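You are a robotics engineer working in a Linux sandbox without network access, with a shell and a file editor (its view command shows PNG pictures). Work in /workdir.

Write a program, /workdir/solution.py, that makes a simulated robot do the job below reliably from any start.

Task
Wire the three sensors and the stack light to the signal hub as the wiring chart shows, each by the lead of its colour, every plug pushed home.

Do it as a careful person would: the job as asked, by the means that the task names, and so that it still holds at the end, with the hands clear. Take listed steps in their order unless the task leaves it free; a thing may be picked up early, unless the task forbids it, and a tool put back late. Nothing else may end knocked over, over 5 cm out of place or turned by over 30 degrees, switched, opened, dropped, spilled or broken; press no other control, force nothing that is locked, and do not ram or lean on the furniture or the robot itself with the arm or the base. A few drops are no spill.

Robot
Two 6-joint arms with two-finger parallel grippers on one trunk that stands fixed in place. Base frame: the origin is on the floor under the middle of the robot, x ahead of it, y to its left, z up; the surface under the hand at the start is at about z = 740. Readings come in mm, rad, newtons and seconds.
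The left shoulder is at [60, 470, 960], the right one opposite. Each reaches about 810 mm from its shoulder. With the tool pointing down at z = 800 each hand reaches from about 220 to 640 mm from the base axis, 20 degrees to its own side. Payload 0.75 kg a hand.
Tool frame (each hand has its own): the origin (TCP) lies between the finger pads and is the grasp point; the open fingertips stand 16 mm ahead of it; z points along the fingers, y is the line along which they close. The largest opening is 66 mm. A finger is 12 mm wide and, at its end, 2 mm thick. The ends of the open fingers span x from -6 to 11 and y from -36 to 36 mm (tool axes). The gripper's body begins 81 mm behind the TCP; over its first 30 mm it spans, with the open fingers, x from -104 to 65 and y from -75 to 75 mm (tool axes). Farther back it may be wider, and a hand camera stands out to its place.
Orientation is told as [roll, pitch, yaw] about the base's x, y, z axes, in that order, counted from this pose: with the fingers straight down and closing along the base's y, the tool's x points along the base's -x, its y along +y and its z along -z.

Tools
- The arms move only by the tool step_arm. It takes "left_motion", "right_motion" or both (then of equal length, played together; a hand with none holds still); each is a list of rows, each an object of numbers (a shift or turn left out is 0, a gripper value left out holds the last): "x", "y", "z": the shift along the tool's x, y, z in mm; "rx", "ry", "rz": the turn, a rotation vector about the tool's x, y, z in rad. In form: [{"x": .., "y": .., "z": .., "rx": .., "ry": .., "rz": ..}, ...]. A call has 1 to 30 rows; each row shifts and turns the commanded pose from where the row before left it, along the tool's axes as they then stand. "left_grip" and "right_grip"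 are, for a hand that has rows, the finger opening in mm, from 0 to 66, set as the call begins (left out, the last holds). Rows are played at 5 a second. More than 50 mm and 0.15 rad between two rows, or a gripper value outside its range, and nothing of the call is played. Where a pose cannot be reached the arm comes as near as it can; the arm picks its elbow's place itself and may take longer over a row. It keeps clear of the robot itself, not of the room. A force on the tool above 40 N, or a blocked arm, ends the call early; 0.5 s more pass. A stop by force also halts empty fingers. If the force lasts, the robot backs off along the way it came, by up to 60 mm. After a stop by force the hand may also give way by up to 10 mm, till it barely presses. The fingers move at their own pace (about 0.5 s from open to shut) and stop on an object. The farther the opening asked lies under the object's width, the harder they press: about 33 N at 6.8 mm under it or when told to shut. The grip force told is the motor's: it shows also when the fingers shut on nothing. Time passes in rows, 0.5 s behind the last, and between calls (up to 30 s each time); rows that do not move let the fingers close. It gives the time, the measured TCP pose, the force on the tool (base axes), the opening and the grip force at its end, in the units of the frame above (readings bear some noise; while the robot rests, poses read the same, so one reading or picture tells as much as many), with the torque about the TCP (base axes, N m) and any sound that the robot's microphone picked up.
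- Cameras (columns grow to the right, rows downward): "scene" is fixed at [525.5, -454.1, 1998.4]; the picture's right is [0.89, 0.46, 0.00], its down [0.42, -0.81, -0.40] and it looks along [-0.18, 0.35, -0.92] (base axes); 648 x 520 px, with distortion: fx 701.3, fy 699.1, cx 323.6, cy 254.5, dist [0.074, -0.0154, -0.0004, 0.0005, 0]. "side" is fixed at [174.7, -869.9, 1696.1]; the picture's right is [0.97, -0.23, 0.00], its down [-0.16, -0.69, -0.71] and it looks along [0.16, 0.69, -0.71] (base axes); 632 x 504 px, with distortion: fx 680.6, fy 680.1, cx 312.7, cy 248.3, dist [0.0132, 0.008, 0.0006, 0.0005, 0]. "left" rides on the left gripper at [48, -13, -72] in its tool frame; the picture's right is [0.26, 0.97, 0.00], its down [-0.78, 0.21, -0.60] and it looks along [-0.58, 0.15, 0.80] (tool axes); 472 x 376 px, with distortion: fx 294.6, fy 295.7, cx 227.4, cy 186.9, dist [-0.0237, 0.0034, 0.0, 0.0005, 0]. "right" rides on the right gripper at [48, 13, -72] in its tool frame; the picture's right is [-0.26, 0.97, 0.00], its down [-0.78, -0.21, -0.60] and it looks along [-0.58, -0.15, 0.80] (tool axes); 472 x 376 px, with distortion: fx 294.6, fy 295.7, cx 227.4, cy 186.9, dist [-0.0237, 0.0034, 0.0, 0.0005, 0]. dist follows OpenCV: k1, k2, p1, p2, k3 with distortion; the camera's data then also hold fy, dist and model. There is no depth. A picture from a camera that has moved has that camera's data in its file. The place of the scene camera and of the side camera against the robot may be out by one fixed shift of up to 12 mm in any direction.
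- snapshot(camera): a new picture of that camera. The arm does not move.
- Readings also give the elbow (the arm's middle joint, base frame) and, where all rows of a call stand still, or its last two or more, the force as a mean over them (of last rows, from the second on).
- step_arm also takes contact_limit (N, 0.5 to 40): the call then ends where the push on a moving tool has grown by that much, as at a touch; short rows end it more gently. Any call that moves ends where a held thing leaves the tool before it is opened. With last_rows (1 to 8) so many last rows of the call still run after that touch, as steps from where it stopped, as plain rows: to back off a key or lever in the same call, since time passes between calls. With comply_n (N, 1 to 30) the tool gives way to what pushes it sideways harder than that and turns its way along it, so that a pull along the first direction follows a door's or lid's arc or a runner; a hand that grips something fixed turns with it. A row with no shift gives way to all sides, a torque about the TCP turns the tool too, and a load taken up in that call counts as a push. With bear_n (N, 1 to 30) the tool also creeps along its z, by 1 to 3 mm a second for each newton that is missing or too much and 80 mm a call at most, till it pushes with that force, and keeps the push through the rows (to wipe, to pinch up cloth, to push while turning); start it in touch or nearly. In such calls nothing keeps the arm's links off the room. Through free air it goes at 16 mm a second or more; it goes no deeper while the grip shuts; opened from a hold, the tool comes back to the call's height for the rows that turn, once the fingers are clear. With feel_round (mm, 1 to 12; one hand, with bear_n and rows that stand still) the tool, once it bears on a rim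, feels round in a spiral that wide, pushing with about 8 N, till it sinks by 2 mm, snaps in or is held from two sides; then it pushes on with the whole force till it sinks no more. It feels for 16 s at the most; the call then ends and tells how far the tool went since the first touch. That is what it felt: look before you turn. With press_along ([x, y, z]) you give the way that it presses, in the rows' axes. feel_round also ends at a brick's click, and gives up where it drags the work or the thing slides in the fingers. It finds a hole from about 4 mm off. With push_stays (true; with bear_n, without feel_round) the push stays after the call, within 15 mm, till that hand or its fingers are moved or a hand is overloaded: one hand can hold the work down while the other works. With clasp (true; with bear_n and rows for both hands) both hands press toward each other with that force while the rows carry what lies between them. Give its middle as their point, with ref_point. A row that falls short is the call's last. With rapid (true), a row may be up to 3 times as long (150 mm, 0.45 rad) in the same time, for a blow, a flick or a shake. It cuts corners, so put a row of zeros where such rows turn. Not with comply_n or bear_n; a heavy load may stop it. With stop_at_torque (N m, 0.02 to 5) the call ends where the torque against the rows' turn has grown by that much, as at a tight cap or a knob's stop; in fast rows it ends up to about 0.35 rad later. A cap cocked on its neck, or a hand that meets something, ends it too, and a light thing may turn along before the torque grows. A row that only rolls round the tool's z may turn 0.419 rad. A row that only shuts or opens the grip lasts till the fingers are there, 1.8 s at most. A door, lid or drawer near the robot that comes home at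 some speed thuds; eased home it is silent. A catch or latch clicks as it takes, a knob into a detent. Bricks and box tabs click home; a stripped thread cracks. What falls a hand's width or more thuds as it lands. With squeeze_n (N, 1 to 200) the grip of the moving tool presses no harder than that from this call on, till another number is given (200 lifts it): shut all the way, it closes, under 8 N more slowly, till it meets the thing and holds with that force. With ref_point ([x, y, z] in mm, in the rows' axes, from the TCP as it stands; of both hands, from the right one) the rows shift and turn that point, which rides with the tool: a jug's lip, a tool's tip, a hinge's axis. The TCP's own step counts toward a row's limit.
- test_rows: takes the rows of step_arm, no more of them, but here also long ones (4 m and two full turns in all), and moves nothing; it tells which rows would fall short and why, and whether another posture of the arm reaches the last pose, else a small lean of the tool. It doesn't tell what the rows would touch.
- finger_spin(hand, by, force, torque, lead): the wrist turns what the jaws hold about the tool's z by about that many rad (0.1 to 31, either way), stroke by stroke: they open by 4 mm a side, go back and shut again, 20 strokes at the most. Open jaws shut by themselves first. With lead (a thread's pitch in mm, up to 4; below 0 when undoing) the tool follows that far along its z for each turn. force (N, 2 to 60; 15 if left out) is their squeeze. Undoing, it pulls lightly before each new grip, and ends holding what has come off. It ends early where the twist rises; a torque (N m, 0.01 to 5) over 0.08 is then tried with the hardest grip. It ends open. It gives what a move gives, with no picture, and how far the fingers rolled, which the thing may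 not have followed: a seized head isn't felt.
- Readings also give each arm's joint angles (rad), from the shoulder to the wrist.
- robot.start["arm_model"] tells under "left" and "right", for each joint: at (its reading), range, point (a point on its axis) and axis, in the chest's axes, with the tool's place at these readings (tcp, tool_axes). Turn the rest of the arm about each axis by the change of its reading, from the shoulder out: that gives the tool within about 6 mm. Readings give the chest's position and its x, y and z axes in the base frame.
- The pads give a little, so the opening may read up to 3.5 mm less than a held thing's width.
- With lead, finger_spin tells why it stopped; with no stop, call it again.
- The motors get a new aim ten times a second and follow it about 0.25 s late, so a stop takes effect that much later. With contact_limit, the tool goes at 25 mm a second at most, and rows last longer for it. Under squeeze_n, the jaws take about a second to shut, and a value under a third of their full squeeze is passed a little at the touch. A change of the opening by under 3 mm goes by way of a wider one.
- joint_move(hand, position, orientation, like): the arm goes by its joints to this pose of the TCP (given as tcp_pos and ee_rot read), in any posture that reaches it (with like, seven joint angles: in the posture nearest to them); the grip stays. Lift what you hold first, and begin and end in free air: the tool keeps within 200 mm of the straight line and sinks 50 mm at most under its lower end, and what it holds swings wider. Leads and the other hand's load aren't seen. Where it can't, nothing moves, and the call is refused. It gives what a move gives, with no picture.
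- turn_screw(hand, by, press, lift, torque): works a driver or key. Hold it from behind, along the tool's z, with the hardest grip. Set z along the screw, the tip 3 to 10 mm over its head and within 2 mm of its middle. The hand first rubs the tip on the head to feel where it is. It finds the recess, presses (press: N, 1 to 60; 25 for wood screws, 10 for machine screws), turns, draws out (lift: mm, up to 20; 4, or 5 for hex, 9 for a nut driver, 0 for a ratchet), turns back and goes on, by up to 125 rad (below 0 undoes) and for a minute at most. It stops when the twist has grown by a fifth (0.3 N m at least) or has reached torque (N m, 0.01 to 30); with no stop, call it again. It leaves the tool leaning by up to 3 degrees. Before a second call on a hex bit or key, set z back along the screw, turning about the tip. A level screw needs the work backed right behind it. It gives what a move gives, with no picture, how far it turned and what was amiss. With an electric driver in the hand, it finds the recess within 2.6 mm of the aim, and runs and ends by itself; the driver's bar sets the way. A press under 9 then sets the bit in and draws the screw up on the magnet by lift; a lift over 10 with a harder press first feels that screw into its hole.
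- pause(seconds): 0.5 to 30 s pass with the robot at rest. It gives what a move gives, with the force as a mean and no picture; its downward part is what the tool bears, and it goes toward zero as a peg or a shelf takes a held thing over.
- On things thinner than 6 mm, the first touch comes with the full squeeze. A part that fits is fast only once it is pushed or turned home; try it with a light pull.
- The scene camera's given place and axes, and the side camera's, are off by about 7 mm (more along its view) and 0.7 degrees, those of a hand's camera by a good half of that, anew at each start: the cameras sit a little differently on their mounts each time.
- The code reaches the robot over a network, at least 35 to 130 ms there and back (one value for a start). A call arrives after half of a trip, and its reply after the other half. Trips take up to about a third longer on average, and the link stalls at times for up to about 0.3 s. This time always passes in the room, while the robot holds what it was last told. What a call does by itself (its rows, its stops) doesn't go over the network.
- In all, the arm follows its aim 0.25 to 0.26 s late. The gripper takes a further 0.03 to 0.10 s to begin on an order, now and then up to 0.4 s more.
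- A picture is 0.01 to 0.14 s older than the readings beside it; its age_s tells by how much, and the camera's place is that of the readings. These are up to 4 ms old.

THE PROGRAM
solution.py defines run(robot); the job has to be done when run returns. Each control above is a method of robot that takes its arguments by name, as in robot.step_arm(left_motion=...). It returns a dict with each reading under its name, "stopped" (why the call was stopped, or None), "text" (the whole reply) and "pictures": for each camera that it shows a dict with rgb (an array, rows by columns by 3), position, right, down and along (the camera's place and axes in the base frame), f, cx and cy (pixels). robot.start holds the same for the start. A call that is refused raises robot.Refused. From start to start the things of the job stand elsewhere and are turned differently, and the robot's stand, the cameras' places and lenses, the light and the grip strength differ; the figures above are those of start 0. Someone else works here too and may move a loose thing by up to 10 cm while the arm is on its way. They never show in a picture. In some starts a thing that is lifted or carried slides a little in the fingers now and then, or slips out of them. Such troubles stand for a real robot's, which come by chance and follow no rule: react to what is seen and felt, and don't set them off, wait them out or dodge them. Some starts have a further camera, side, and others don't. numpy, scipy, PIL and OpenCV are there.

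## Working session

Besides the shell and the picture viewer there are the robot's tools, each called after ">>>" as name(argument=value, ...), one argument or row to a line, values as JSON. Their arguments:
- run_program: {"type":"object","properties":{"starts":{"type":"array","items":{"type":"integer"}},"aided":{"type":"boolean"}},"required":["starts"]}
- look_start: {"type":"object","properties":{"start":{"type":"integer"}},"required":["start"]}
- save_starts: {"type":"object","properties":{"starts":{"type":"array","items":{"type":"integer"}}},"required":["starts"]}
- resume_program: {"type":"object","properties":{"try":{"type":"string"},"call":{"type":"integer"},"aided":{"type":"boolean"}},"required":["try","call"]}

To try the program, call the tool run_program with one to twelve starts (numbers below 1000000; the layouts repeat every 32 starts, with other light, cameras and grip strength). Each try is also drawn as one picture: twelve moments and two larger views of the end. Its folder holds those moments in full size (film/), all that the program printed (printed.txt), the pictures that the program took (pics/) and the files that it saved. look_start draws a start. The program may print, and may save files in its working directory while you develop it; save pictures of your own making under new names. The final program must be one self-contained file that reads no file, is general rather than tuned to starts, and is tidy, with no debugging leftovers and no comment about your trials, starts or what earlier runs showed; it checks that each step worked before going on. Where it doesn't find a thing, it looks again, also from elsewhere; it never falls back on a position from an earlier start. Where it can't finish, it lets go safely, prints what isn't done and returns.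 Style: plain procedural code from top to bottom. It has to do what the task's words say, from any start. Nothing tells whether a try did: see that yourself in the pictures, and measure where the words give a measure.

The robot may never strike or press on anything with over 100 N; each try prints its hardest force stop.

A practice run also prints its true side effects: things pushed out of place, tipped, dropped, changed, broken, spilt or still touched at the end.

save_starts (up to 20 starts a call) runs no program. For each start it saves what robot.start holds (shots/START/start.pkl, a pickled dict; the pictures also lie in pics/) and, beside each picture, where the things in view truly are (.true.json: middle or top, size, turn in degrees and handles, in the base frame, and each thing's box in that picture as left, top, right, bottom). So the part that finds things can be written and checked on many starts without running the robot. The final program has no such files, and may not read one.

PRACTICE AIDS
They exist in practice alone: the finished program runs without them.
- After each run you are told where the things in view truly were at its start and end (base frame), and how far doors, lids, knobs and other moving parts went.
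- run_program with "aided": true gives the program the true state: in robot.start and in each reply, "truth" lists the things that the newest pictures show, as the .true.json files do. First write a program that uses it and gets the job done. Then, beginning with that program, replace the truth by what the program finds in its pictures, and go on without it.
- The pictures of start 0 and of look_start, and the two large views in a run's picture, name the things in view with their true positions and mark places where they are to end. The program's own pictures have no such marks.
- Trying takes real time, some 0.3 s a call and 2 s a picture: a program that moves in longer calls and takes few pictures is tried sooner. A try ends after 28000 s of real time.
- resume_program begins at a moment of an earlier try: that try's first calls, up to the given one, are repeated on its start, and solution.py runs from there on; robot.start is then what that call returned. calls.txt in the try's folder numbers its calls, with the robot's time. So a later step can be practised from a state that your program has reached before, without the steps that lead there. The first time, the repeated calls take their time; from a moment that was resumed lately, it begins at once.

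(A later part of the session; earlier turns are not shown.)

```bash
cd /workdir && cat src/30_row.py src/40_plugs.py
```

```text
# ---------------------------------------------------------------- seeing the sockets

SOCKETS = np.array([245.0, 165, 75, 25, -25, -75, -165, -245])      # along the row of boxes, from left to right
HUB, DEVICES = [2, 3, 4, 5], [0, 1, 6, 7]
SOCKET_HEIGHT = 45.0


def roundness(image, scale):
    """For each pixel, the share of the brightness pattern within 13 mm that is made of rings around it."""
    span = np.arange(-int(13 / scale), int(13 / scale) + 1) * scale
    radius = np.hypot(span, span[:, None])
    known = np.isfinite(image)
    image = np.sqrt(np.where(known, image, 0)).astype(np.float32)
    rings = [np.float32(np.maximum(1 - np.abs(radius - r) / 1.5, 0)) for r in np.arange(1.5, 12.1, 1.5)]
    means = np.array([cv2.filter2D(image, -1, ring / ring.sum()) for ring in rings])
    disc = sum(ring / ring.sum() for ring in rings) / len(rings)
    spread = cv2.filter2D(image ** 2, -1, disc) - means.mean(0) ** 2
    return means.var(0) / (spread + 0.05) * (cv2.filter2D(np.float32(known), -1, disc) > 0.98)


def facing_views(views, place, inward, least=0.45):
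    return [view for view in views if unit(place - view["place"]) @ inward > least]


def find_row(views):
    """The middle of the row of sockets, the heading into them, and how round each socket looks."""
    xs, ys = np.arange(360, 640, 2.0), np.arange(480, -480, -1.0)
    ahead = [view for view in views if view["axes"][0, 2] > 0.3]
    volume = np.array([roundness(blend(ahead, grey_of, np.array([x, ys[0], TABLE + SOCKET_HEIGHT + 22]), [0, -1, 0], -UP,
                                       (len(ys), 45)), 1.0)[13:-13] for x in xs])
    scores = ndimage.maximum_filter(volume, (2, 3, 3))
    best = -1, None, None, None
    for yaw in np.arange(-20, 20.1, 0.5):
        shifts = np.round(np.outer(SOCKETS, heading(yaw + 90)[:2]) / [-2, 1]).astype(int)
        each = [np.roll(scores, shift, (0, 2)) for shift in shifts]
        total = sum(each)
        i, k, j = np.unravel_index(total.argmax(), total.shape)
        if total[i, k, j] > best[0]:
            best = total[i, k, j], np.array([xs[i], ys[j], TABLE + SOCKET_HEIGHT + 9 - k]), yaw, [e[i, k, j] for e in each]
    return best[1:]


def fit_socket(views, place, yaw, reach=5.0):
    """The place near a guess about which the views show rings best, and how round it looks."""
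    inward, left = heading(yaw), heading(yaw + 90)
    views, scale = facing_views(views, place, inward), 0.5
    half = int((reach + 13) / scale)
    depths, volume = np.arange(-reach, reach + 0.1, scale), []
    for depth in depths:
        grid = place + depth * inward + half * scale * (left + UP), -scale * left, -scale * UP, (2 * half + 1,) * 2
        total, weights = 0, 1e-9
        for view in views:
            values, weight = on_plane(view, grey_of(view), *grid)
            if weight[half - 24:half + 25, half - 24:half + 25].min() > 0:
                total = total + weight[half, half] * roundness(np.where(weight > 0, values, np.nan), scale)
                weights += weight[half, half]
        volume.append((np.zeros(grid[3]) + total / weights)[26:-26, 26:-26])
    volume = np.array(volume)
    peak = np.array(ndimage.center_of_mass(np.maximum(volume - 0.93 * volume.max(), 0) + 1e-12)) * scale - reach
    return place + peak @ np.array([inward, -UP, -left]), volume.max()


# ---------------------------------------------------------------- seeing plugs

RADIUS, HALF_BODY, BOOT, TIP = 7.2, 13.0, 23.0, 33.0    # a plug's coloured body; boot end and tip from its middle
PIN = 12.0                                              # how deep a plug goes in
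ON_SIDE = np.arange(29) < 16                            # which points of a plug's outline lie on its long sides
PURITY = {"red": (0.30, 0.58), "yellow": (0.34, 0.58), "green": (0.02, 0.32), "blue": (0.02, 0.35)}


def excess(rgb, colour):
    r, g, b = np.moveaxis(np.asarray(rgb, np.float32), -1, 0)
    if colour == "yellow":
        return np.minimum(r, g) - b - np.maximum(0, np.abs(r - g) - 0.25 * r)
    return {"red": r - np.maximum(g, b), "green": g - np.maximum(r, b), "blue": b - np.maximum(r, g)}[colour]


def tint(rgb, colour):
    """How far pixels have a lead's colour, from 0 to 1."""
    low, high = PURITY[colour]
    return np.clip((excess(rgb, colour) / (np.max(rgb, -1) + 8.0) - low) / (high - low), 0, 1)


def tint_of(view, colour):
    if colour not in view:
        view[colour] = tint(cv2.GaussianBlur(view["rgb"].astype(np.float32), (0, 0), 0.7), colour)
    return view[colour]


def spot_plugs(views, colour, height):
    """Rough places and directions of the plugs of a colour that lie about level at a height, the likeliest first."""
    corner = np.array([110, -560, height])
    grid = corner, [0, 2, 0], [2, 0, 0], (560, 265)
    coloured = blend(views, lambda view: tint_of(view, colour), *grid)
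    cells = np.argwhere(cv2.blur(np.nan_to_num(coloured), (5, 5)) > 0.6)
    if not len(cells):
        return []
    light = blend(views, lambda view: view["rgb"].max(2), *grid)
    dark = 1 - np.clip(light / np.nanmedian(light) / 0.7, 0, 1)
    angles = np.radians(np.arange(0, 360, 10))

    def mean(image, along, across):
        s, v = (a.ravel() / 2 for a in np.meshgrid(along, across))
        steps = np.stack([np.outer(np.sin(angles), s) + np.outer(np.cos(angles), v),
                          np.outer(np.cos(angles), s) - np.outer(np.sin(angles), v)], -1)
        return sample(np.nan_to_num(image, nan=0.25), cells[:, None, None, ::-1] + steps).mean(-1)

    body = [-10, -5, 0, 5, 10]
    score = (mean(coloured, body, [-5, 0, 5]) - mean(coloured, body, [-12, 12]) - mean(coloured, [18, 22, 28], [-3, 0, 3])
             - mean(coloured, [-18, -21], [-6, 0, 6]) + 0.4 * mean(dark, [-17, -20], [0]) - 0.4 * mean(dark, [17, 20], [-4, 0, 4]))
    plugs = []
    for k in np.argsort(-score.max(1)):
        place = corner + np.r_[2 * cells[k], 0]
        if score[k].max() > 0.5 and all(np.linalg.norm(place - other["place"]) > 14 for other in plugs):
            plugs.append({"place": place, "along": heading(10 * score[k].argmax()), "score": score[k].max()})
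    return plugs


def plug_outline(view, place, along, from_behind):
    """Points where a plug's colour ends as a view sees it, and the directions in which it ends."""
    to_camera = view["place"] - place
    facing = unit(to_camera - to_camera @ along * along)
    across = np.cross(along, facing)
    graze = np.arccos(min(RADIUS / (to_camera @ facing), 0.9))
    side, arc = np.linspace(-10, 11, 8), np.radians(np.linspace(-45, 45, 5))
    s = np.r_[side, side, np.repeat([HALF_BODY, -HALF_BODY if from_behind else 0.4 - HALF_BODY, -BOOT], [5, 5, 3])][:, None]
    radius = np.repeat([RADIUS, 4.8 if from_behind else RADIUS, 2.5 if from_behind else 2.9], [21, 5, 3])[:, None]
    angle = np.r_[np.full(8, graze), np.full(8, -graze), arc, arc, arc[1:4]][:, None]
    outward = np.cos(angle) * facing + np.sin(angle) * across
    points, on_side = place + s * along + radius * outward, ON_SIDE[:, None]
    pixels = project(view, points)
    normal = unit(project(view, points + 0.1 * np.where(on_side, along, np.cross(along, outward))) - pixels)[:, ::-1] * [1, -1]
    beyond = project(view, points + np.where(on_side, outward, np.repeat([1, -1, 1], [21, 5, 3])[:, None] * along))
    return pixels, normal * np.sign((normal * (beyond - pixels)).sum(1, keepdims=True))


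def colour_edges(view, colour, pixels, normal, width):
    """Where a colour ends along the normals through some pixels; whether it clearly does; whether that is in sight."""
    steps = np.arange(-width - 3, width + 3, 0.25)
    lines = pixels[:, None] + steps[:, None] * normal[:, None]
    profile, free = sample(tint_of(view, colour), lines), sample(in_sight(view), lines) > 0.99
    drop = (profile[:, :-16] - profile[:, 16:]) * (free[:, :-16] & free[:, 16:]) * (1 - 0.3 * np.abs(steps[8:-8] / steps[0]))
    slope = ndimage.gaussian_filter1d(sample(view["rgb"], lines), 2.5, axis=1, order=1)
    slope = slope * (np.abs(steps - steps[8:-8][drop.argmax(1), None]) < 2.6)[..., None]
    change = slope.sum(1, keepdims=True)
    slope = (slope * (change - 0.8 * change.mean(2, keepdims=True))).sum(2)
    peak = np.maximum(slope - 0.6 * slope.max(1, keepdims=True), 0) + 1e-9
    return pixels + (peak @ steps / peak.sum(1))[:, None] * normal, drop.max(1) > 0.22, free[:, len(steps) // 2]


def fit_plug(views, colour, place, along, spread, reach=5.0, start=np.zeros(6)):
    """Fit a plug's body to its outline in the views. Spread: how far it may be from the guess, along, across,
    upward (mm), in yaw and pitch (rad), and how many pixels its shaded sides may hide. The answer's "fit" is the
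    share of the outline that agrees."""
    across = unit(np.cross(UP, along))
    frame = np.array([along, across, np.cross(along, across)])
    values, fit = start, 0.0

    def posed(values):
        return place + values[:3] @ frame, unit(np.r_[1, values[3:5]] @ frame)

    for width in reach * np.array([1, 0.7, 0.4, 0.25, 0.25]):
        edges, visible = [], 0
        for view in views:
            behind = (view["place"] - posed(values)[0]) @ posed(values)[1] < -22
            pixels, normal = plug_outline(view, *posed(values), behind)
            found, clear, free = colour_edges(view, colour, pixels, normal, width * view["lens"][0, 0] / np.linalg.norm(view["place"] - place))
            edges.append((view, behind, found, normal, clear))
            visible += (free | clear).sum()

        def misses(values):
            return np.concatenate([(((plug_outline(view, *posed(values), behind)[0] - found) * normal).sum(1) - values[5] * ON_SIDE)[clear]
                                   for view, behind, found, normal, clear in edges])

        values = least_squares(lambda v: np.r_[misses(v), 0.6 * v / spread], values, x_scale=[1, 1, 1, 0.05, 0.05, 1],
                               loss="soft_l1", f_scale=max(0.5, width / 2), max_nfev=8).x
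        fit = (np.abs(misses(values)) < 1.5).sum() / max(visible, 12)
    place, along = posed(values)
    return {"place": place, "along": along, "fit": fit}


def loose_plugs(views, colour):
    """The plugs of a colour that the views show and that are in no socket, the clearest first."""
    rough = sorted((plug for height in (7.5, 18, 32) for plug in spot_plugs(views, colour, rig["origin"][2] + height)),
                   key=lambda plug: -plug["score"])
    taken = [seated_plug(socket)["place"] for socket in rig["filled"]]
    plugs = []
    for guess in rough:
        inward, left, _ = in_rig(guess["place"])
        if inward > -8 and abs(left) < 285 or inward > 120 or any(np.linalg.norm(guess["place"] - place) < 16 for place in taken):
            continue
        showing = [view for view in views if sample(in_sight(view), project(view, guess["place"][None]))[0] > 0.99]
        plug = fit_plug(showing, colour, guess["place"], guess["along"], np.array([4, 4, 4, 0.3, 0.15, 0.5])) if showing else {"fit": 0}
        if plug["fit"] > 0.6 and 2 < in_rig(plug["place"])[2] < 70 and all(np.linalg.norm(plug["place"] - place) > 13 for place in taken):
            plugs.append(plug)
            taken.append(plug["place"])
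        taken.append(guess["place"])
    return sorted(plugs, key=lambda plug: -plug["fit"])


def seated_plug(socket):
    inward = rig["axes"][:, 0]
    return {"place": rig["sockets"][socket] - (TIP - PIN) * inward, "along": inward}
```

```bash
cd /workdir && cat src/50_plan.py src/55_survey.py
```

```text
# ---------------------------------------------------------------- keeping clear

OPENING = 26.0
PLATE = 178.0, 840.0    # how far forward and how high the robot's base plate reaches, with a margin
rig = {}                # the row of boxes: origin on the table, axes, yaw, sockets, the lamp's socket, filled sockets


def block(low, high):
    """Points that fill a box."""
    return np.stack(np.meshgrid(*[np.linspace(a, b, int((b - a) / 14) + 2) for a, b in zip(low, high)]), -1).reshape(-1, 3)


HAND_BODY = np.vstack([block([-27, -78, -115], [27, 78, -65]), block([-108, -28, -152], [-27, 28, -95]),
                       block([27, -35, -115], [68, 35, -58]), block([-38, -38, -270], [38, 38, -115])])
BETWEEN_FINGERS = np.stack(np.meshgrid(np.arange(-3, 12, 2.5), np.arange(-17.5, 18, 2.5), np.arange(-40, 15, 3)), -1).reshape(-1, 3)


def hand_points(gap):
    """Points on the hand, tool frame."""
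    shares = np.linspace(0, 1, 9)[:, None, None]
    finger = (1 - shares) * FINGER[:4] + shares * np.array([[23, 7, -57], [-28, 8, -57], [23, 30, -57], [-28, 25, -57]])
    finger = finger.reshape(-1, 3) + [0, gap / 2, 0]
    return np.vstack([finger, finger * [1, -1, 1], HAND_BODY])


def obstacles():
    """Boxes to keep out of, as lowest and highest corners in the rig's axes."""
    lamp = SOCKETS[rig["lamp"]]
    boxes = [[0, -277, 0, 65, 277, 82], [5, lamp - 22, 0, 50, lamp + 22, 212], [105, -450, 0, 450, 450, 275]]
    boxes += [[6, SOCKETS[k] - 32, 0, 55, SOCKETS[k] + 32, 122] for k in DEVICES]
    boxes += [[-48, SOCKETS[k] - 8, 37, 0, SOCKETS[k] + 8, 53] for k in rig["filled"]]
    return np.array(boxes, float).reshape(-1, 2, 3)


def clearance(pose, points):
    """How far points on a hand at this pose stay from the rig and the base plate, and the hand's body from the table."""
    places = pose[:3] + points @ tool_axes(pose).T
    local, boxes = in_rig(places), obstacles()
    outside = np.maximum(boxes[:, None, 0] - local, local - boxes[:, None, 1]).max(2)
    return min(outside.min(), (places[:, ::2] - PLATE).max(1).min(), local[points[:, 2] < -50, 2].min() - 15)


def way_is_clear(poses, points):
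    least = min(0.5, clearance(poses[0], points) - 1)
    for start, end in zip(poses, poses[1:]):
        count = int(max(np.linalg.norm((end - start)[:3]) / 12, np.linalg.norm((end - start)[3:]) / 5)) + 2
        if any(clearance(pose, points) < least for pose in np.linspace(start, end, count)[1:]):
            return False
    return True


def pose_for(place, grip_point, yaw, tilt, roll=0.0):
    """The pose that brings a point of the tool frame to a place."""
    pose = np.r_[place, yaw, tilt, roll]
    pose[:3] -= tool_axes(pose) @ grip_point
    return pose


def shifted(pose, shift):
    return pose + np.r_[shift, 0, 0, 0]


def drawn_back(pose, distance):
    return shifted(pose, -distance * tool_axes(pose)[:, 2])


def in_rig(place):
    return (place - rig["origin"]) @ rig["axes"]


def on_rig(inward, left, up):
    return rig["origin"] + rig["axes"] @ [inward, left, up]


def within_reach(hand, pose):
    """The nearest pose to a high one that the hand reaches: lower, or more to its own side."""
    for lower, aside in sorted(((a, b) for a in range(0, 160, 25) for b in range(0, 260, 25)), key=lambda c: c[0] ** 2 + 2 * c[1] ** 2):
        near = shifted(pose, [0, SIDE[hand] * aside, -lower])
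        if joints_for(hand, shifted(near, [5, -8 * SIDE[hand], 10])) is not None:
            return near
    return pose


def travel(robot, hand, goal, height=120, **options):
    """Go to a pose over the leads and round the rig. Returns whether the hand got there."""
    here, arm = pose_now(hand), arms[hand]
    points = hand_points(max(arm["gap"], options.get("grip", 0)))
    if arm.get("plug"):
        points = np.vstack([points, arm["plug"]["place"] + np.outer([-BOOT, HALF_BODY, TIP + 8], arm["plug"]["along"])])
    for rise, back in ((0, 0), (40, 0), (0, 50), (40, 50), (90, 0), (90, 60), (150, 0), (150, 80), (90, 140)):
        over = [shifted(pose, max(0, rig["origin"][2] + height + rise - pose[2]) * UP - back * rig["axes"][:, 0]) for pose in (here, goal)]
        for corners in (over, [within_reach(hand, over[0]), within_reach(hand, (over[0] + over[1]) / 2), within_reach(hand, over[1])]):
            if way_is_clear([here, *corners, goal], points):
                reply = move(robot, hand, *corners, goal, **options)
                if reply:
                    return not reply["stopped"]
    return False


def park(robot, hand):
    """Take a hand out of the way, to its own side."""
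    pose = np.array([200, SIDE[hand] * 430, 1030, 0, 0, 0.0])
    return np.linalg.norm(tool_now(hand)[0] - pose[:3]) < 60 or travel(robot, hand, pose) or travel(robot, hand, pose)


def make_room_for(robot, hand):
    return park(robot, HANDS[hand == "left"])


def grip_point(tilt):
    """Where a plug's axis crosses the pads when the fingertips stand just over the table, tool frame."""
    tilt = np.radians(tilt)
    return np.array([3.5, 0, 16 - (6.5 - 4.8 * abs(np.sin(tilt))) / np.cos(tilt)])


def grasp_pose(hand, plug, lean, grip_at):
    """The pose that takes a plug so far from its middle, with the hand leaning along it; None if there is none."""
    yaw = np.degrees(np.arctan2(plug["along"][1], plug["along"][0]))
    place = plug["place"] + grip_at * plug["along"]
    place[2] = max(place[2], rig["origin"][2] + 6.5)
    tilt, points = lean + np.degrees(np.arcsin(plug["along"][2])), hand_points(OPENING)
    for turned in [turned + skew for skew in (0, 7, -7, 14, -14) for turned in (yaw, yaw - SIDE[hand] * 360) if abs(turned) < 250]:
        pose = pose_for(place, grip_point(tilt), turned, tilt)
        way = pose, drawn_back(pose, 30), drawn_back(pose, 80)
        if all(clearance(p, points) > 2 for p in way) and all(joints_for(hand, p) is not None for p in way[::2]):
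            return pose
    return None


def entry_pose(hand, held, socket):
    """The pose that puts a held plug's tip at a socket's mouth, or None if the hand cannot push it home."""
    inward, tilt = rig["axes"][:, 0], np.degrees(np.arctan2(held["along"][2], -held["along"][0]))
    for roll in np.outer([0, 15, 30, 40, 50], [1, -1]).ravel()[1:] * -np.sign(SOCKETS[socket]):
        pose = pose_for(rig["sockets"][socket], held["place"] + TIP * held["along"], rig["yaw"], tilt, roll)
        ends = shifted(pose, -45 * inward), shifted(pose, (PIN + 1) * inward)
        if all(clearance(p, hand_points(OPENING)) > 1.5 and joints_for(hand, p) is not None for p in ends):
            return pose
    return None


def in_hand(plug, place, axes):
    return {"place": axes.T @ (plug["place"] - place), "along": axes.T @ plug["along"]}


def cable_in_the_way(views, colour, plug, pose):
    """At how many points between and under the open fingers all views show a lead, other than the plug itself."""
    points, count = pose[:3] + BETWEEN_FINGERS @ tool_axes(pose).T, 0
    for other in PURITY:
        agreed, seen = np.ones(len(points)), np.zeros(len(points))
        for view in views:
            pixels = project(view, points)
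            free = sample(in_sight(view), pixels) > 0.99
            if other == colour:
                sight = unit(points - view["place"])
                body = plug["place"] + np.outer([-12, -6, 0, 6, 12], plug["along"]) - view["place"]
                free &= (np.linalg.norm(np.cross(sight[:, None], body), axis=2).min(1) > 10.5) & (np.abs(BETWEEN_FINGERS[:, 1]) > 9)
            agreed = np.where(free, np.minimum(agreed, sample(tint_of(view, other), pixels)), agreed)
            seen += free
        count += ((agreed > 0.4) & (seen >= 2)).sum()
    return count


def plan_grasp(views, colour, plugs, socket):
    """The best way to take one of the plugs: if possible clear of cables, and so that it can go into the socket."""
    plans = []
    for hand in HANDS:
        for rank, plug in enumerate(sorted(plugs, key=lambda plug: abs(in_rig(plug["place"])[1]))):
            for lean in (15, 22, 8, 30, 0, -10, -20):
                for grip_at in (-3, 3, -7):
                    cost = abs(lean - 15) / 4 + abs(grip_at + 3) / 2 + 4 * rank + 6 * (SIDE[hand] * SOCKETS[socket] < 0)
                    if cost >= min((plan["cost"] for plan in plans), default=1e9):
                        continue
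                    pose = grasp_pose(hand, plug, lean, grip_at)
                    if pose is None:
                        break
                    direct = entry_pose(hand, in_hand(plug, pose[:3], tool_axes(pose)), socket) is not None
                    cost += min(cable_in_the_way(views, colour, plug, pose) / 1.5, 60) + 25 * (not direct) + plug.get("misses", 0) * 20
                    plans.append({"hand": hand, "plug": plug, "lean": lean, "grip_at": grip_at, "cost": cost})
    return min(plans, key=lambda plan: plan["cost"], default=None)


# ---------------------------------------------------------------- the survey

HIGH_VIEWS = [[270, 0, 1020, 0, 0, 0], [270, 150, 1020, 0, 0, 0], [270, 300, 1020, 0, 0, 0], [300, 300, 940, -20, 15, 0],
              [300, 180, 940, 15, 25, 0], [300, 50, 940, -10, 30, 0], [310, -40, 920, 10, 5, 0], [310, 80, 890, 0, 20, 25],
              [310, 200, 890, 0, 10, -25], [310, 260, 890, -30, 30, 0], [310, 300, 990, -70, 10, 0],
              [330, 100, 990, -130, 0, 0], [330, 100, 990, 60, 0, 0]]       # for the left hand; mirrored for the right


def mirrored(hand, pose):
    return np.array(pose, float) * [1, SIDE[hand], 1, SIDE[hand], 1, SIDE[hand]]


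def survey(robot):
    """Look the bench over with both hands, calibrate them, and find the sockets. Returns the views."""
    views = []
    move(robot, "left", mirrored("left", [200, 430, 1030, 0, 0, 0]))
    for hand in ("right", "left"):
        for pose in HIGH_VIEWS:
            if move(robot, hand, mirrored(hand, pose)):
                views.append(look(robot, hand))
        move(robot, hand, mirrored(hand, [200, 430, 1030, 0, 0, 0]))
    calibrate(views)
    middle, yaw, scores = find_row(views)
    set_rig(middle + np.outer(SOCKETS, heading(yaw + 90)))
    rig.update(lamp=7, filled={})
    inward = rig["axes"][:, 0]
    for hand, sockets in (("right", (4, 5, 6, 7)), ("left", (3, 2, 1, 0))):
        for k in sockets:
            for back, up, tilt in ((85, 60, 20), (75, 18, 42))[::1 if k % 2 else -1]:
                if travel(robot, hand, np.r_[rig["sockets"][k] - back * inward + up * UP, yaw, tilt, 0], height=0 if views[-1]["camera"] == hand and in_rig(tool_now(hand)[0])[2] < 130 else 110):
                    views.append(look(robot, hand))
        park(robot, hand)
    calibrate(views)
    set_rig(np.array([fit_socket(views, place, yaw)[0] for place in rig["sockets"]]))
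    return views


def set_rig(sockets):
    left = unit(SOCKETS @ (sockets - sockets.mean(0)) * [1, 1, 0])
    inward = np.cross(left, UP)
    rig.update(sockets=sockets, origin=sockets.mean(0) - SOCKET_HEIGHT * UP, axes=np.array([inward, left, UP]).T,
               yaw=np.degrees(np.arctan2(inward[1], inward[0])))
```

```bash
cd /workdir && cat src/60_job.py; cat dev/rec.py; cat mk.sh lg.sh t_lib.py t_off.py
```

```text
# ---------------------------------------------------------------- handling one plug

def look_over(robot, hand, spots):
    """Views of the table from above some spots, given for the left hand."""
    views = []
    make_room_for(robot, hand)
    for inward, left in spots:
        pose = within_reach(hand, np.r_[on_rig(inward, SIDE[hand] * left, 240), rig["yaw"], -8, 0])
        if travel(robot, hand, pose, grip=66):
            views.append(look(robot, hand))
    return views


def search(robot, colour, count, first):
    """Look over the table until so many loose plugs of a colour are seen. Returns them, and the views."""
    near = [(-230, 300), (-230, 180), (-230, 60), (-130, 60), (-130, 180), (-130, 300)]
    far = [(-130, 420), (-230, 420), (-310, 330), (-310, 130), (-230, -40), (-130, -40)]
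    views, plugs, second = [], [], HANDS[first == "left"]
    for hand, spots in ((first, near), (first, far), (second, near), (second, far)):
        views += look_over(robot, hand, spots)
        plugs = loose_plugs(views, colour)[:count]
        if len(plugs) == count:
            break
    return plugs, views


def held_plug(robot, hand, colour):
    """Look at the plug between the fingers and note how it sits. Returns it in the tool frame, or None if it is gone."""
    arm, view = arms[hand], look(robot, hand)
    place, axes = view["tool"]
    taken = place + axes @ arm["taken"]["place"], axes @ arm["taken"]["along"]
    plug = max((fit_plug([view], colour, *taken, np.array([4, 1, 0.5, 0.03, 0.4, 2]), 4, np.array([0, 0, 0, 0, pitch, 0]))
                for pitch in (0, -0.3, 0.3)), key=lambda plug: plug["fit"])
    if plug["fit"] < 0.55 or not 10 < arm["gap"] < 15.5:
        return None
    held = in_hand(plug, place, axes)
    arm["plug"] = {"place": held["place"] * [1, 0.5, 1], "along": unit(held["along"] * [1, 0.3, 1])}
    return arm["plug"]


def pick_up(robot, colour, plan):
    """Take a plug, following it with the camera on the way down. Returns whether the hand holds it."""
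    hand, plug, arm = plan["hand"], plan["plug"], arms[plan["hand"]]
    pose = grasp_pose(hand, plug, plan["lean"], plan["grip_at"])
    if not make_room_for(robot, hand) or not travel(robot, hand, drawn_back(pose, 80), grip=OPENING):
        return False
    for distance in (25, 0):
        view = look(robot, hand)
        plug = fit_plug([view], colour, plug["place"], plug["along"], np.array([3, 3, 1.5, 0.2, 0.07, 1]))
        new = grasp_pose(hand, plug, plan["lean"], plan["grip_at"])
        if plug["fit"] < 0.55 or new is None or abs(new[3] - pose[3]) > 40:
            return False
        pose = new
        reply = move(robot, hand, drawn_back(pose, distance + 8), drawn_back(pose, distance), step=15)
        if not reply or reply["stopped"]:
            return False
    if np.linalg.norm(tool_now(hand)[0] - pose[:3]) > 1.5:
        move(robot, hand, pose)
    set_grip(robot, hand, 0, 5)
    held = in_hand(plug, *tool_now(hand))
    arm["plug"] = arm["taken"] = {"place": held["place"] * [1, 0, 1], "along": unit(held["along"] * [1, 0, 1])}
    if 10 < arm["gap"] < 15.5:
        move(robot, hand, shifted(pose, 25 * UP))
        if held_plug(robot, hand, colour):
            return True
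        move(robot, hand, shifted(pose, 3 * UP))
    let_go(robot, hand)
    return False


def let_go(robot, hand):
    set_grip(robot, hand, OPENING)
    arms[hand]["plug"] = None
    move(robot, hand, drawn_back(pose_now(hand), 35), step=15)


def hang_over(robot, hand, spot, height):
    """Lift the held lead till it hangs over a spot, and turn its plug toward the row there."""
    here = pose_now(hand)
    yaws = np.linspace(here[3], rig["yaw"], int(abs(here[3] - rig["yaw"]) / 30) + 2)
    poses = [within_reach(hand, np.r_[spot + HANGS_BEHIND * heading(yaw) + height * UP, yaw, 15, 0]) for yaw in yaws]
    if not travel(robot, hand, poses[0], step=20):
        return False
    reply = move(robot, hand, *poses[1:], step=20)
    return bool(reply) and not reply["stopped"]


def push_home(robot, hand, mouth):
    """From just before a socket, push the held plug in until it clicks. Returns whether it did."""
    arm, inward = arms[hand], rig["axes"][:, 0]
    start, end = (joints_for(hand, shifted(mouth, depth * inward), arm["q"]) for depth in (0, PIN))
    lead = arm["lag"][(end > start).astype(int), range(6)]

    def push(depth, force):
        q = start + (end - start) * depth / PIN
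        reply = play(robot, hand, [q + lead + push_lead(hand, q, force * inward)] * 2)
        return (tool_now(hand)[0] - mouth[:3]) @ inward, "snap" in str(reply.get("heard")), reply["stopped"]

    clicked = False
    for depth, force, least in ((3, 0, -9), (7, 1, -9), (11, 3, 2.5), (PIN, 9, 4), (PIN, 14, 4), (PIN, 18, 4), (PIN, 22, 4), (PIN, 26, 4)):
        reached, clicked, stopped = push(depth, force)
        if clicked or stopped or reached < least:
            break
    if clicked:
        push(PIN, force + 2)
    play(robot, hand, [arm["q"] + arm["lag"].mean(0)] * 2)
    return clicked


def insert(robot, hand, colour, socket):
    """Bring the held plug to a socket and push it home. Returns whether it is in."""
    inward, left = rig["axes"][:, 0], rig["axes"][:, 1]
    mouth = entry_pose(hand, arms[hand]["plug"], socket)
    if mouth is None or not travel(robot, hand, shifted(mouth, -38 * inward), step=18):
        return False
    for aside, up in ((0, 0), (0, 0), (0, 2), (0, -2)):
        for distance in (26, 16, 9, 3):
            if distance in (26, 9):
                held = held_plug(robot, hand, colour)
                mouth = held and entry_pose(hand, held, socket)
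                if mouth is None or held["along"] @ arms[hand]["taken"]["along"] < np.cos(np.radians(20)):
                    return False
                mouth = shifted(mouth, aside * left + up * UP)
            move(robot, hand, shifted(mouth, -distance * inward), step=10)
        if push_home(robot, hand, mouth):
            let_go(robot, hand)
            rig["filled"][socket] = colour
            return True
        move(robot, hand, shifted(mouth, -10 * inward), shifted(mouth, -38 * inward), step=12)
    return False


def put_down(robot, hand, left):
    """Lay a held plug on the table, pointing at the row."""
    held = arms[hand]["plug"]
    tilt = np.degrees(np.arctan2(held["along"][2], -held["along"][0]))
    if arms[hand]["gap"] > 3:
        travel(robot, hand, pose_for(on_rig(-130, left, 11), held["place"], rig["yaw"], tilt), step=18)
    let_go(robot, hand)


def plug_in(robot, colour, socket, rest):
    """Put one of a lead's loose plugs into a socket; its other plug, if loose, comes to lie so far left.
    Returns whether that worked."""
    both_loose = colour not in rig["filled"].values()
    for _ in range(3):
        plugs, views = search(robot, colour, 1 + both_loose, "left" if SOCKETS[socket] > 0 else "right")
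        plan = plan_grasp(views, colour, plugs, socket)
        if plan and pick_up(robot, colour, plan):
            hand = plan["hand"]
            if (not both_loose or hang_over(robot, hand, on_rig(-130, rest, 0), HANG)) and insert(robot, hand, colour, socket):
                return True
            put_down(robot, hand, np.clip(in_rig(tool_now(hand)[0])[1], -250, 250))
    return False


HANGS_BEHIND, HANG = 70, 380


def run(robot):
    set_up_arms(robot.start)
    survey(robot)
    for colour, socket, rest in (("green", 1, 290), ("red", 6, -290), ("blue", 7, -110), ("yellow", 0, 110),
                                 ("yellow", 3, 0), ("blue", 4, 0), ("red", 5, 0), ("green", 2, 0)):
        if not plug_in(robot, colour, socket, rest):
            print("not done:", colour, socket)
    for hand in HANDS:
        park(robot, hand)

# ---- development only
import pickle as _pk, time as _tm, traceback as _tb, os as _os
np.set_printoptions(precision=1,suppress=True,linewidth=250)
_LOG=[];_TXT=[];_REPLAY=globals().get('_REPLAY')
def _say(*a):
    _TXT.append('[%d] '%(len(_LOG)-1)+' '.join(str(x) for x in a))
    if globals().get('_ECHO'):print(_TXT[-1])
def _dec(o):
    o=dict(o)
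    if 'pictures' in o: o['pictures']={c:{**p,'rgb':cv2.imdecode(p['rgb'],1) if p['rgb'].ndim<3 else p['rgb']} for c,p in o['pictures'].items()}
    return o
class _End(BaseException):pass
class _Rec:
    def __init__(s,r):
        s.r=r;s.old=_pk.load(open(_REPLAY[0],'rb'))[:_REPLAY[1]+1] if _REPLAY else []
        s.start=s.old[0][2] if s.old else r.start; s.Refused=r.Refused if r else KeyError; _LOG.append(('start',{},s.start))
    def __getattr__(s,n):
        def f(**k):
            if len(_LOG)<len(s.old):
                e=s.old[len(_LOG)];_LOG.append(e)
                if e[0]!=n: raise RuntimeError('replay diverged at %d'%len(_LOG))
                return _dec(e[2])
            if s.r is None: raise _End()
            out=getattr(s.r,n)(**k)
            o=dict(out)
            if 'pictures' in o: o['pictures']={c:{**p,'rgb':cv2.imencode('.png',np.ascontiguousarray(p['rgb']))[1]} for c,p in o['pictures'].items()}
            _LOG.append((n,k,o))
            if o.get('stopped') or o.get('heard'):_say('   !!',o.get('stopped'),o.get('heard'))
            return out
        return f
def _f(x):
    if isinstance(x,dict) and 'along' in x and 'place' in x:
        a=x['along'];tool=np.linalg.norm(x['place'])<60
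        return '<%s %s%s>'%((x['place'] if tool else in_rig(x['place'])),'pitch %.1f'%np.degrees(np.arctan2(a[2],-a[0])) if tool else 'yaw %.0f pitch %.0f'%(np.degrees(np.arctan2(a[1],a[0])),np.degrees(np.arcsin(a[2]))),' fit %.2f'%x['fit'] if 'fit' in x else '')
    if isinstance(x,dict) and 'cost' in x:return '{%s %s lean %d at %d cost %.1f}'%(x['hand'],_f(x['plug']),x['lean'],x['grip_at'],x['cost'])
    if isinstance(x,dict) and 'rgb' in x:return 'view'
    if isinstance(x,dict) and 'text' in x:return 'reply'
    if isinstance(x,(list,tuple)):return '%d views'%len(x) if x and isinstance(x[0],dict) and 'rgb' in x[0] else '['+', '.join(map(_f,x))+']'
    if isinstance(x,_Rec):return ''
    if isinstance(x,(float,np.floating)):return '%.2f'%x
    return str(x)
def _wrap(n,when=None):
    if n not in globals():return
    g=globals()[n]
    def w(*a,**k):
        r=g(*a,**k)
        if when is None or when(r):_say(n,*map(_f,a),'->',_f(r))
        return r
    globals()[n]=w
for _n in 'calibrate find_row read_chart search held_plug pick_up push_home insert put_down plug_in plan_grasp seated drag_lead'.split():_wrap(_n)
for _n in 'travel hang_over'.split():_wrap(_n,lambda r:not r)
_plug_in=plug_in
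def plug_in(robot,*a):
    r=_plug_in(robot,*a);_say('cpu %.0f'%_tm.process_time());return r
_play=play
def play(robot,hand,commands,*a,**k):
    r=_play(robot,hand,commands,*a,**k)
    if 'sockets' in rig and arms[hand].get('plug'):
        p,x=tool_now(hand);t=p+x@(arms[hand]['plug']['place']+TIP*arms[hand]['plug']['along']);d=min(((t-s)@rig['axes'] for s in rig['sockets']),key=np.linalg.norm)
        if np.linalg.norm(d)<16:_say('      tip',d,'F',arms[hand]['force'],'gap',arms[hand]['gap'])
    return r
_run=run
def run(robot):
    t=_tm.time()
    try: _run(_Rec(robot))
    except _End: pass
    except Exception: _say(_tb.format_exc());print(_tb.format_exc()[-600:])
    finally:
        if robot is not None:
            _pk.dump(_LOG,open('rec.pkl','wb'));import resource;_say('rss',resource.getrusage(0).ru_maxrss//1000,'cpu',_tm.process_time());open('log.txt','w').write('\n'.join(_TXT)+'\n');_pk.dump((arms,rig),open('state.pkl','wb'));print('real %.0f s'%(_tm.time()-t),rig.get('filled'))
cat src/[0-8]*.py "$@" dev/rec.py > solution.py
grep -v "tip \[\|held_plug.*<\|cpu [0-9]*$\|None snap\|push_home.*True\|insert.*True\|pick_up.*True" runs/$1/log.txt | sed 's/plan_grasp.*->/plan/; s/(the readings are from after the stop); the commanded pose is now the measured one//; s/  */ /g; s/\[ /[/g' | cut -c1-${2:-230}
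from lib import *
R=None
def use(run):
    global R
    A,G=pickle.load(open(f'runs/{run}/state.pkl','rb'));arms.update(A);rig.update(G)
    R=pickle.load(open(f'runs/{run}/rec.pkl','rb'));return R
def view_at(i):
    o=R[i][2];c=R[i][1]['camera']
    j=i
    while R[j][0]!='step_arm':j-=1
    take_readings(R[j][2])
    p=dict(o['pictures'][c]);p['rgb']=cv2.imdecode(p['rgb'],1)
    return as_view(c,p)
def snaps(a,b): return [i for i in range(a,b+1) if R[i][0]=='snapshot']
def draw(v,pl,k=5,half=70,c0=None):
    c=project(v,pl['place']).astype(int) if c0 is None else c0
    im=cv2.resize(cv2.getRectSubPix(v['rgb'],(2*half,2*half),(float(c[0])-.5,float(c[1])-.5)),None,fx=k,fy=k,interpolation=cv2.INTER_CUBIC)[...,::-1].copy()
    behind=(v["place"]-pl['place'])@pl['along']<-22
    px,n=plug_outline(v,pl['place'],pl['along'],behind)
    for p in list(px)+[project(v,pl['place']+TIP*pl['along'])]:
        cv2.circle(im,tuple(((p-c+half+.5)*k).astype(int)),2,(255,0,255),-1)
    return im
def show(idx,cols=4,out='v/a.png'):
    mont([view_at(i)['rgb'][...,::-1] for i in idx],cols,out,cell=(472,376),labels=[str(i) for i in idx])
import sys
g={'_REPLAY':(sys.argv[1],int(sys.argv[2])),'_ECHO':1}
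exec(open('solution.py').read(),g);g['run'](None)
```

```bash
cd /workdir && ls runs runs/014* ; cat lib.py mont.py t_tr.py t_lay.py dev/shot.py dev/common.py; ls shots | head -50; du -sh runs; df -h . | tail -1
```

```text
runs:
003_start0
004_start0
005_start0
005_start1
006_start0
006_start1
006_start2
006_start3
006_start4
006_start5
007_start0
007_start5
008_start0
009_start0
010_start0
011_start0
012_start0
013_start0
014_start0
014_start1
014_start2
014_start3
014_start4
014_start5

runs/014_start0:
calls.txt
film
film.png
log.txt
pics
printed.txt
rec.pkl
solution.py
state.pkl

runs/014_start1:
calls.txt
film
film.png
log.txt
pics
printed.txt
rec.pkl
solution.py
state.pkl

runs/014_start2:
calls.txt
film
film.png
log.txt
pics
printed.txt
rec.pkl
solution.py
state.pkl

runs/014_start3:
calls.txt
film
film.png
log.txt
pics
printed.txt
rec.pkl
solution.py
state.pkl

runs/014_start4:
calls.txt
film
film.png
log.txt
pics
printed.txt
rec.pkl
solution.py
state.pkl

runs/014_start5:
calls.txt
film
film.png
log.txt
pics
printed.txt
rec.pkl
solution.py
state.pkl
import pickle,time,sys,glob
exec(''.join(open(f).read() for f in sorted(glob.glob('src/*.py'))))
from mont import mont
np.set_printoptions(precision=2,suppress=True,linewidth=170)
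def load(s):
    A,V=pickle.load(open(f'v/cal{s}.pkl','rb'));arms.update(A)
    for v in V:v.pop('free',None)
    return V
def replay(R,cmd0=None):
  X=[]
  for n,k,o in R[1:]:
    if n!='step_arm':continue
    take_readings(o)
    for h in HANDS:
      if h+'_motion' in k:
        q=arms[h]['command']
        for r in k[h+'_motion']:
          p,a=forward(h,q)[:2];q=inverse(h,p+a@[r['x'],r['y'],r['z']],a@turn([r['rx'],r['ry'],r['rz']]),q)
        arms[h]['command']=q;p,a,ja,jp=forward(h,arms[h]['q']);J=np.c_[np.cross(ja,p-jp)/1000,ja]
        X.append((h,q,arms[h]['q'].copy(),J@np.r_[o[h+'_ft_force'],o[h+'_torque']],J,o))
  return X
import sys,cv2,numpy as np
def mont(files,cols,out,cell=(640,512),labels=None):
    ims=[]
    for i,f in enumerate(files):
        im=cv2.imread(f) if isinstance(f,str) else f
        s=min(cell[0]/im.shape[1],cell[1]/im.shape[0])
        im=cv2.resize(im,None,fx=s,fy=s,interpolation=cv2.INTER_AREA if s<1 else cv2.INTER_CUBIC)
        c=np.zeros((cell[1],cell[0],3),np.uint8); h,w=min(im.shape[0],cell[1]),min(im.shape[1],cell[0]); c[:h,:w]=im[:h,:w]
        t=labels[i] if labels else (f[-28:] if isinstance(f,str) else str(i))
        cv2.putText(c,t,(3,14),0,0.5,(0,0,0),3);cv2.putText(c,t,(3,14),0,0.5,(0,255,255),1)
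        ims.append(c)
    while len(ims)%cols: ims.append(np.zeros_like(ims[0]))
    cv2.imwrite(out,np.vstack([np.hstack(ims[i:i+cols]) for i in range(0,len(ims),cols)]))
if __name__=='__main__':
    mont(sys.argv[3:],int(sys.argv[2]),sys.argv[1])
from t_lib import *
import re,t_lib
def top(V,z=12):
    im=blend(V,lambda v:v['rgb'],on_rig(40,420,z),-rig['axes'][:,1]*1.5,-rig['axes'][:,0]*1.5,(560,260))
    return np.nan_to_num(im).astype(np.uint8)[...,::-1].copy()
for run in sys.argv[1:]:
    R=use(run);rig['filled']={};print(run)
    for l in open(f'runs/{run}/log.txt'):
        m=re.match(r'\[(\d+)\] plug_in  (\w+) (\d).*True',l)
        if m: rig['filled'][int(m[3])]=m[2];print('   in',m[2],m[3])
        m=re.match(r'\[(\d+)\] search  (\w+) \d (\w+).* (\d+) views',l)
        if m:
            i=int(m[1]);V=[view_at(k) for k in snaps(0,i)[-int(m[4]):]]
            print(i,' '.join('%s(%d,%d,%d h%d p%d)'%(c[0],*in_rig(p['place']),np.degrees(np.arctan2(p['along'][1],p['along'][0])),np.degrees(np.arcsin(p['along'][2]))) for c in (('green','yellow') if m[3]=='left' else ('red','blue')) if c in rig['filled'].values() for p in loose_plugs(V,c)))
import json,glob,numpy as np
for s in range(32):
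    T=json.load(open(f'shots/{s}/pics/000_scene.true.json'))['things']
    P=[t for t in T if t['name'].endswith('plug')]
    P.sort(key=lambda t:-t['centre'][1])
    ch=[t for t in T if 'chart' in t['name']]
    print(s,' '.join('%s(%d,%d,%d)'%(t['name'][0],t['centre'][0],t['centre'][1],t['yaw']-90) for t in P), ch and ch[0]['centre'], ch and ch[0]['yaw'])

_SH=[]
def shot(robot,tag,colour='',cams=('side','scene')):
    T={}
    for c in cams:
        r=robot.snapshot(camera=c);_SH.append((tag,c,r['pictures'][c]['rgb']))
        cv2.imwrite('shot_%02d_%s.png'%(len(_SH),c),r['pictures'][c]['rgb'][...,::-1])
        tr=r.get('truth',[]);tr=tr.get('things',tr) if isinstance(tr,dict) else tr
        for t in tr:
            if t['name'].endswith('plug') and t['name'].startswith(colour):T[tuple(t['centre'])]=t
    _say('SHOT',tag,len(_SH),*['%s%s y%s t%s'%(t['name'][0],in_rig(np.array(t['centre'])).round(),t['yaw'],t['tilt']) for t in T.values()])

def dump(name,x): _pk.dump(x,open(name,'wb'))
def slim(V): return [{k:v[k] for k in v if k in('camera','lens','place','axes','rgb','q','gap','tool')} for v in V]
def go(robot,h,*c,**k):
    r=move(robot,h,*[np.array(x,float) for x in c],**k)
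    if r is None: print('no reach',h,c)
    elif r['stopped']: print('stopped',h,c,r['stopped'])
    return r
def hd(v): return np.degrees(np.arctan2(v[1],v[0]))
0
1
10
11
12
13
14
15
16
17
18
19
2
20
21
22
23
24
25
26
27
28
29
3
30
31
32
33
34
35
4
5
6
7
8
9
1.1G	runs
/dev/vda        252G  2.8G   79G   4% /
```

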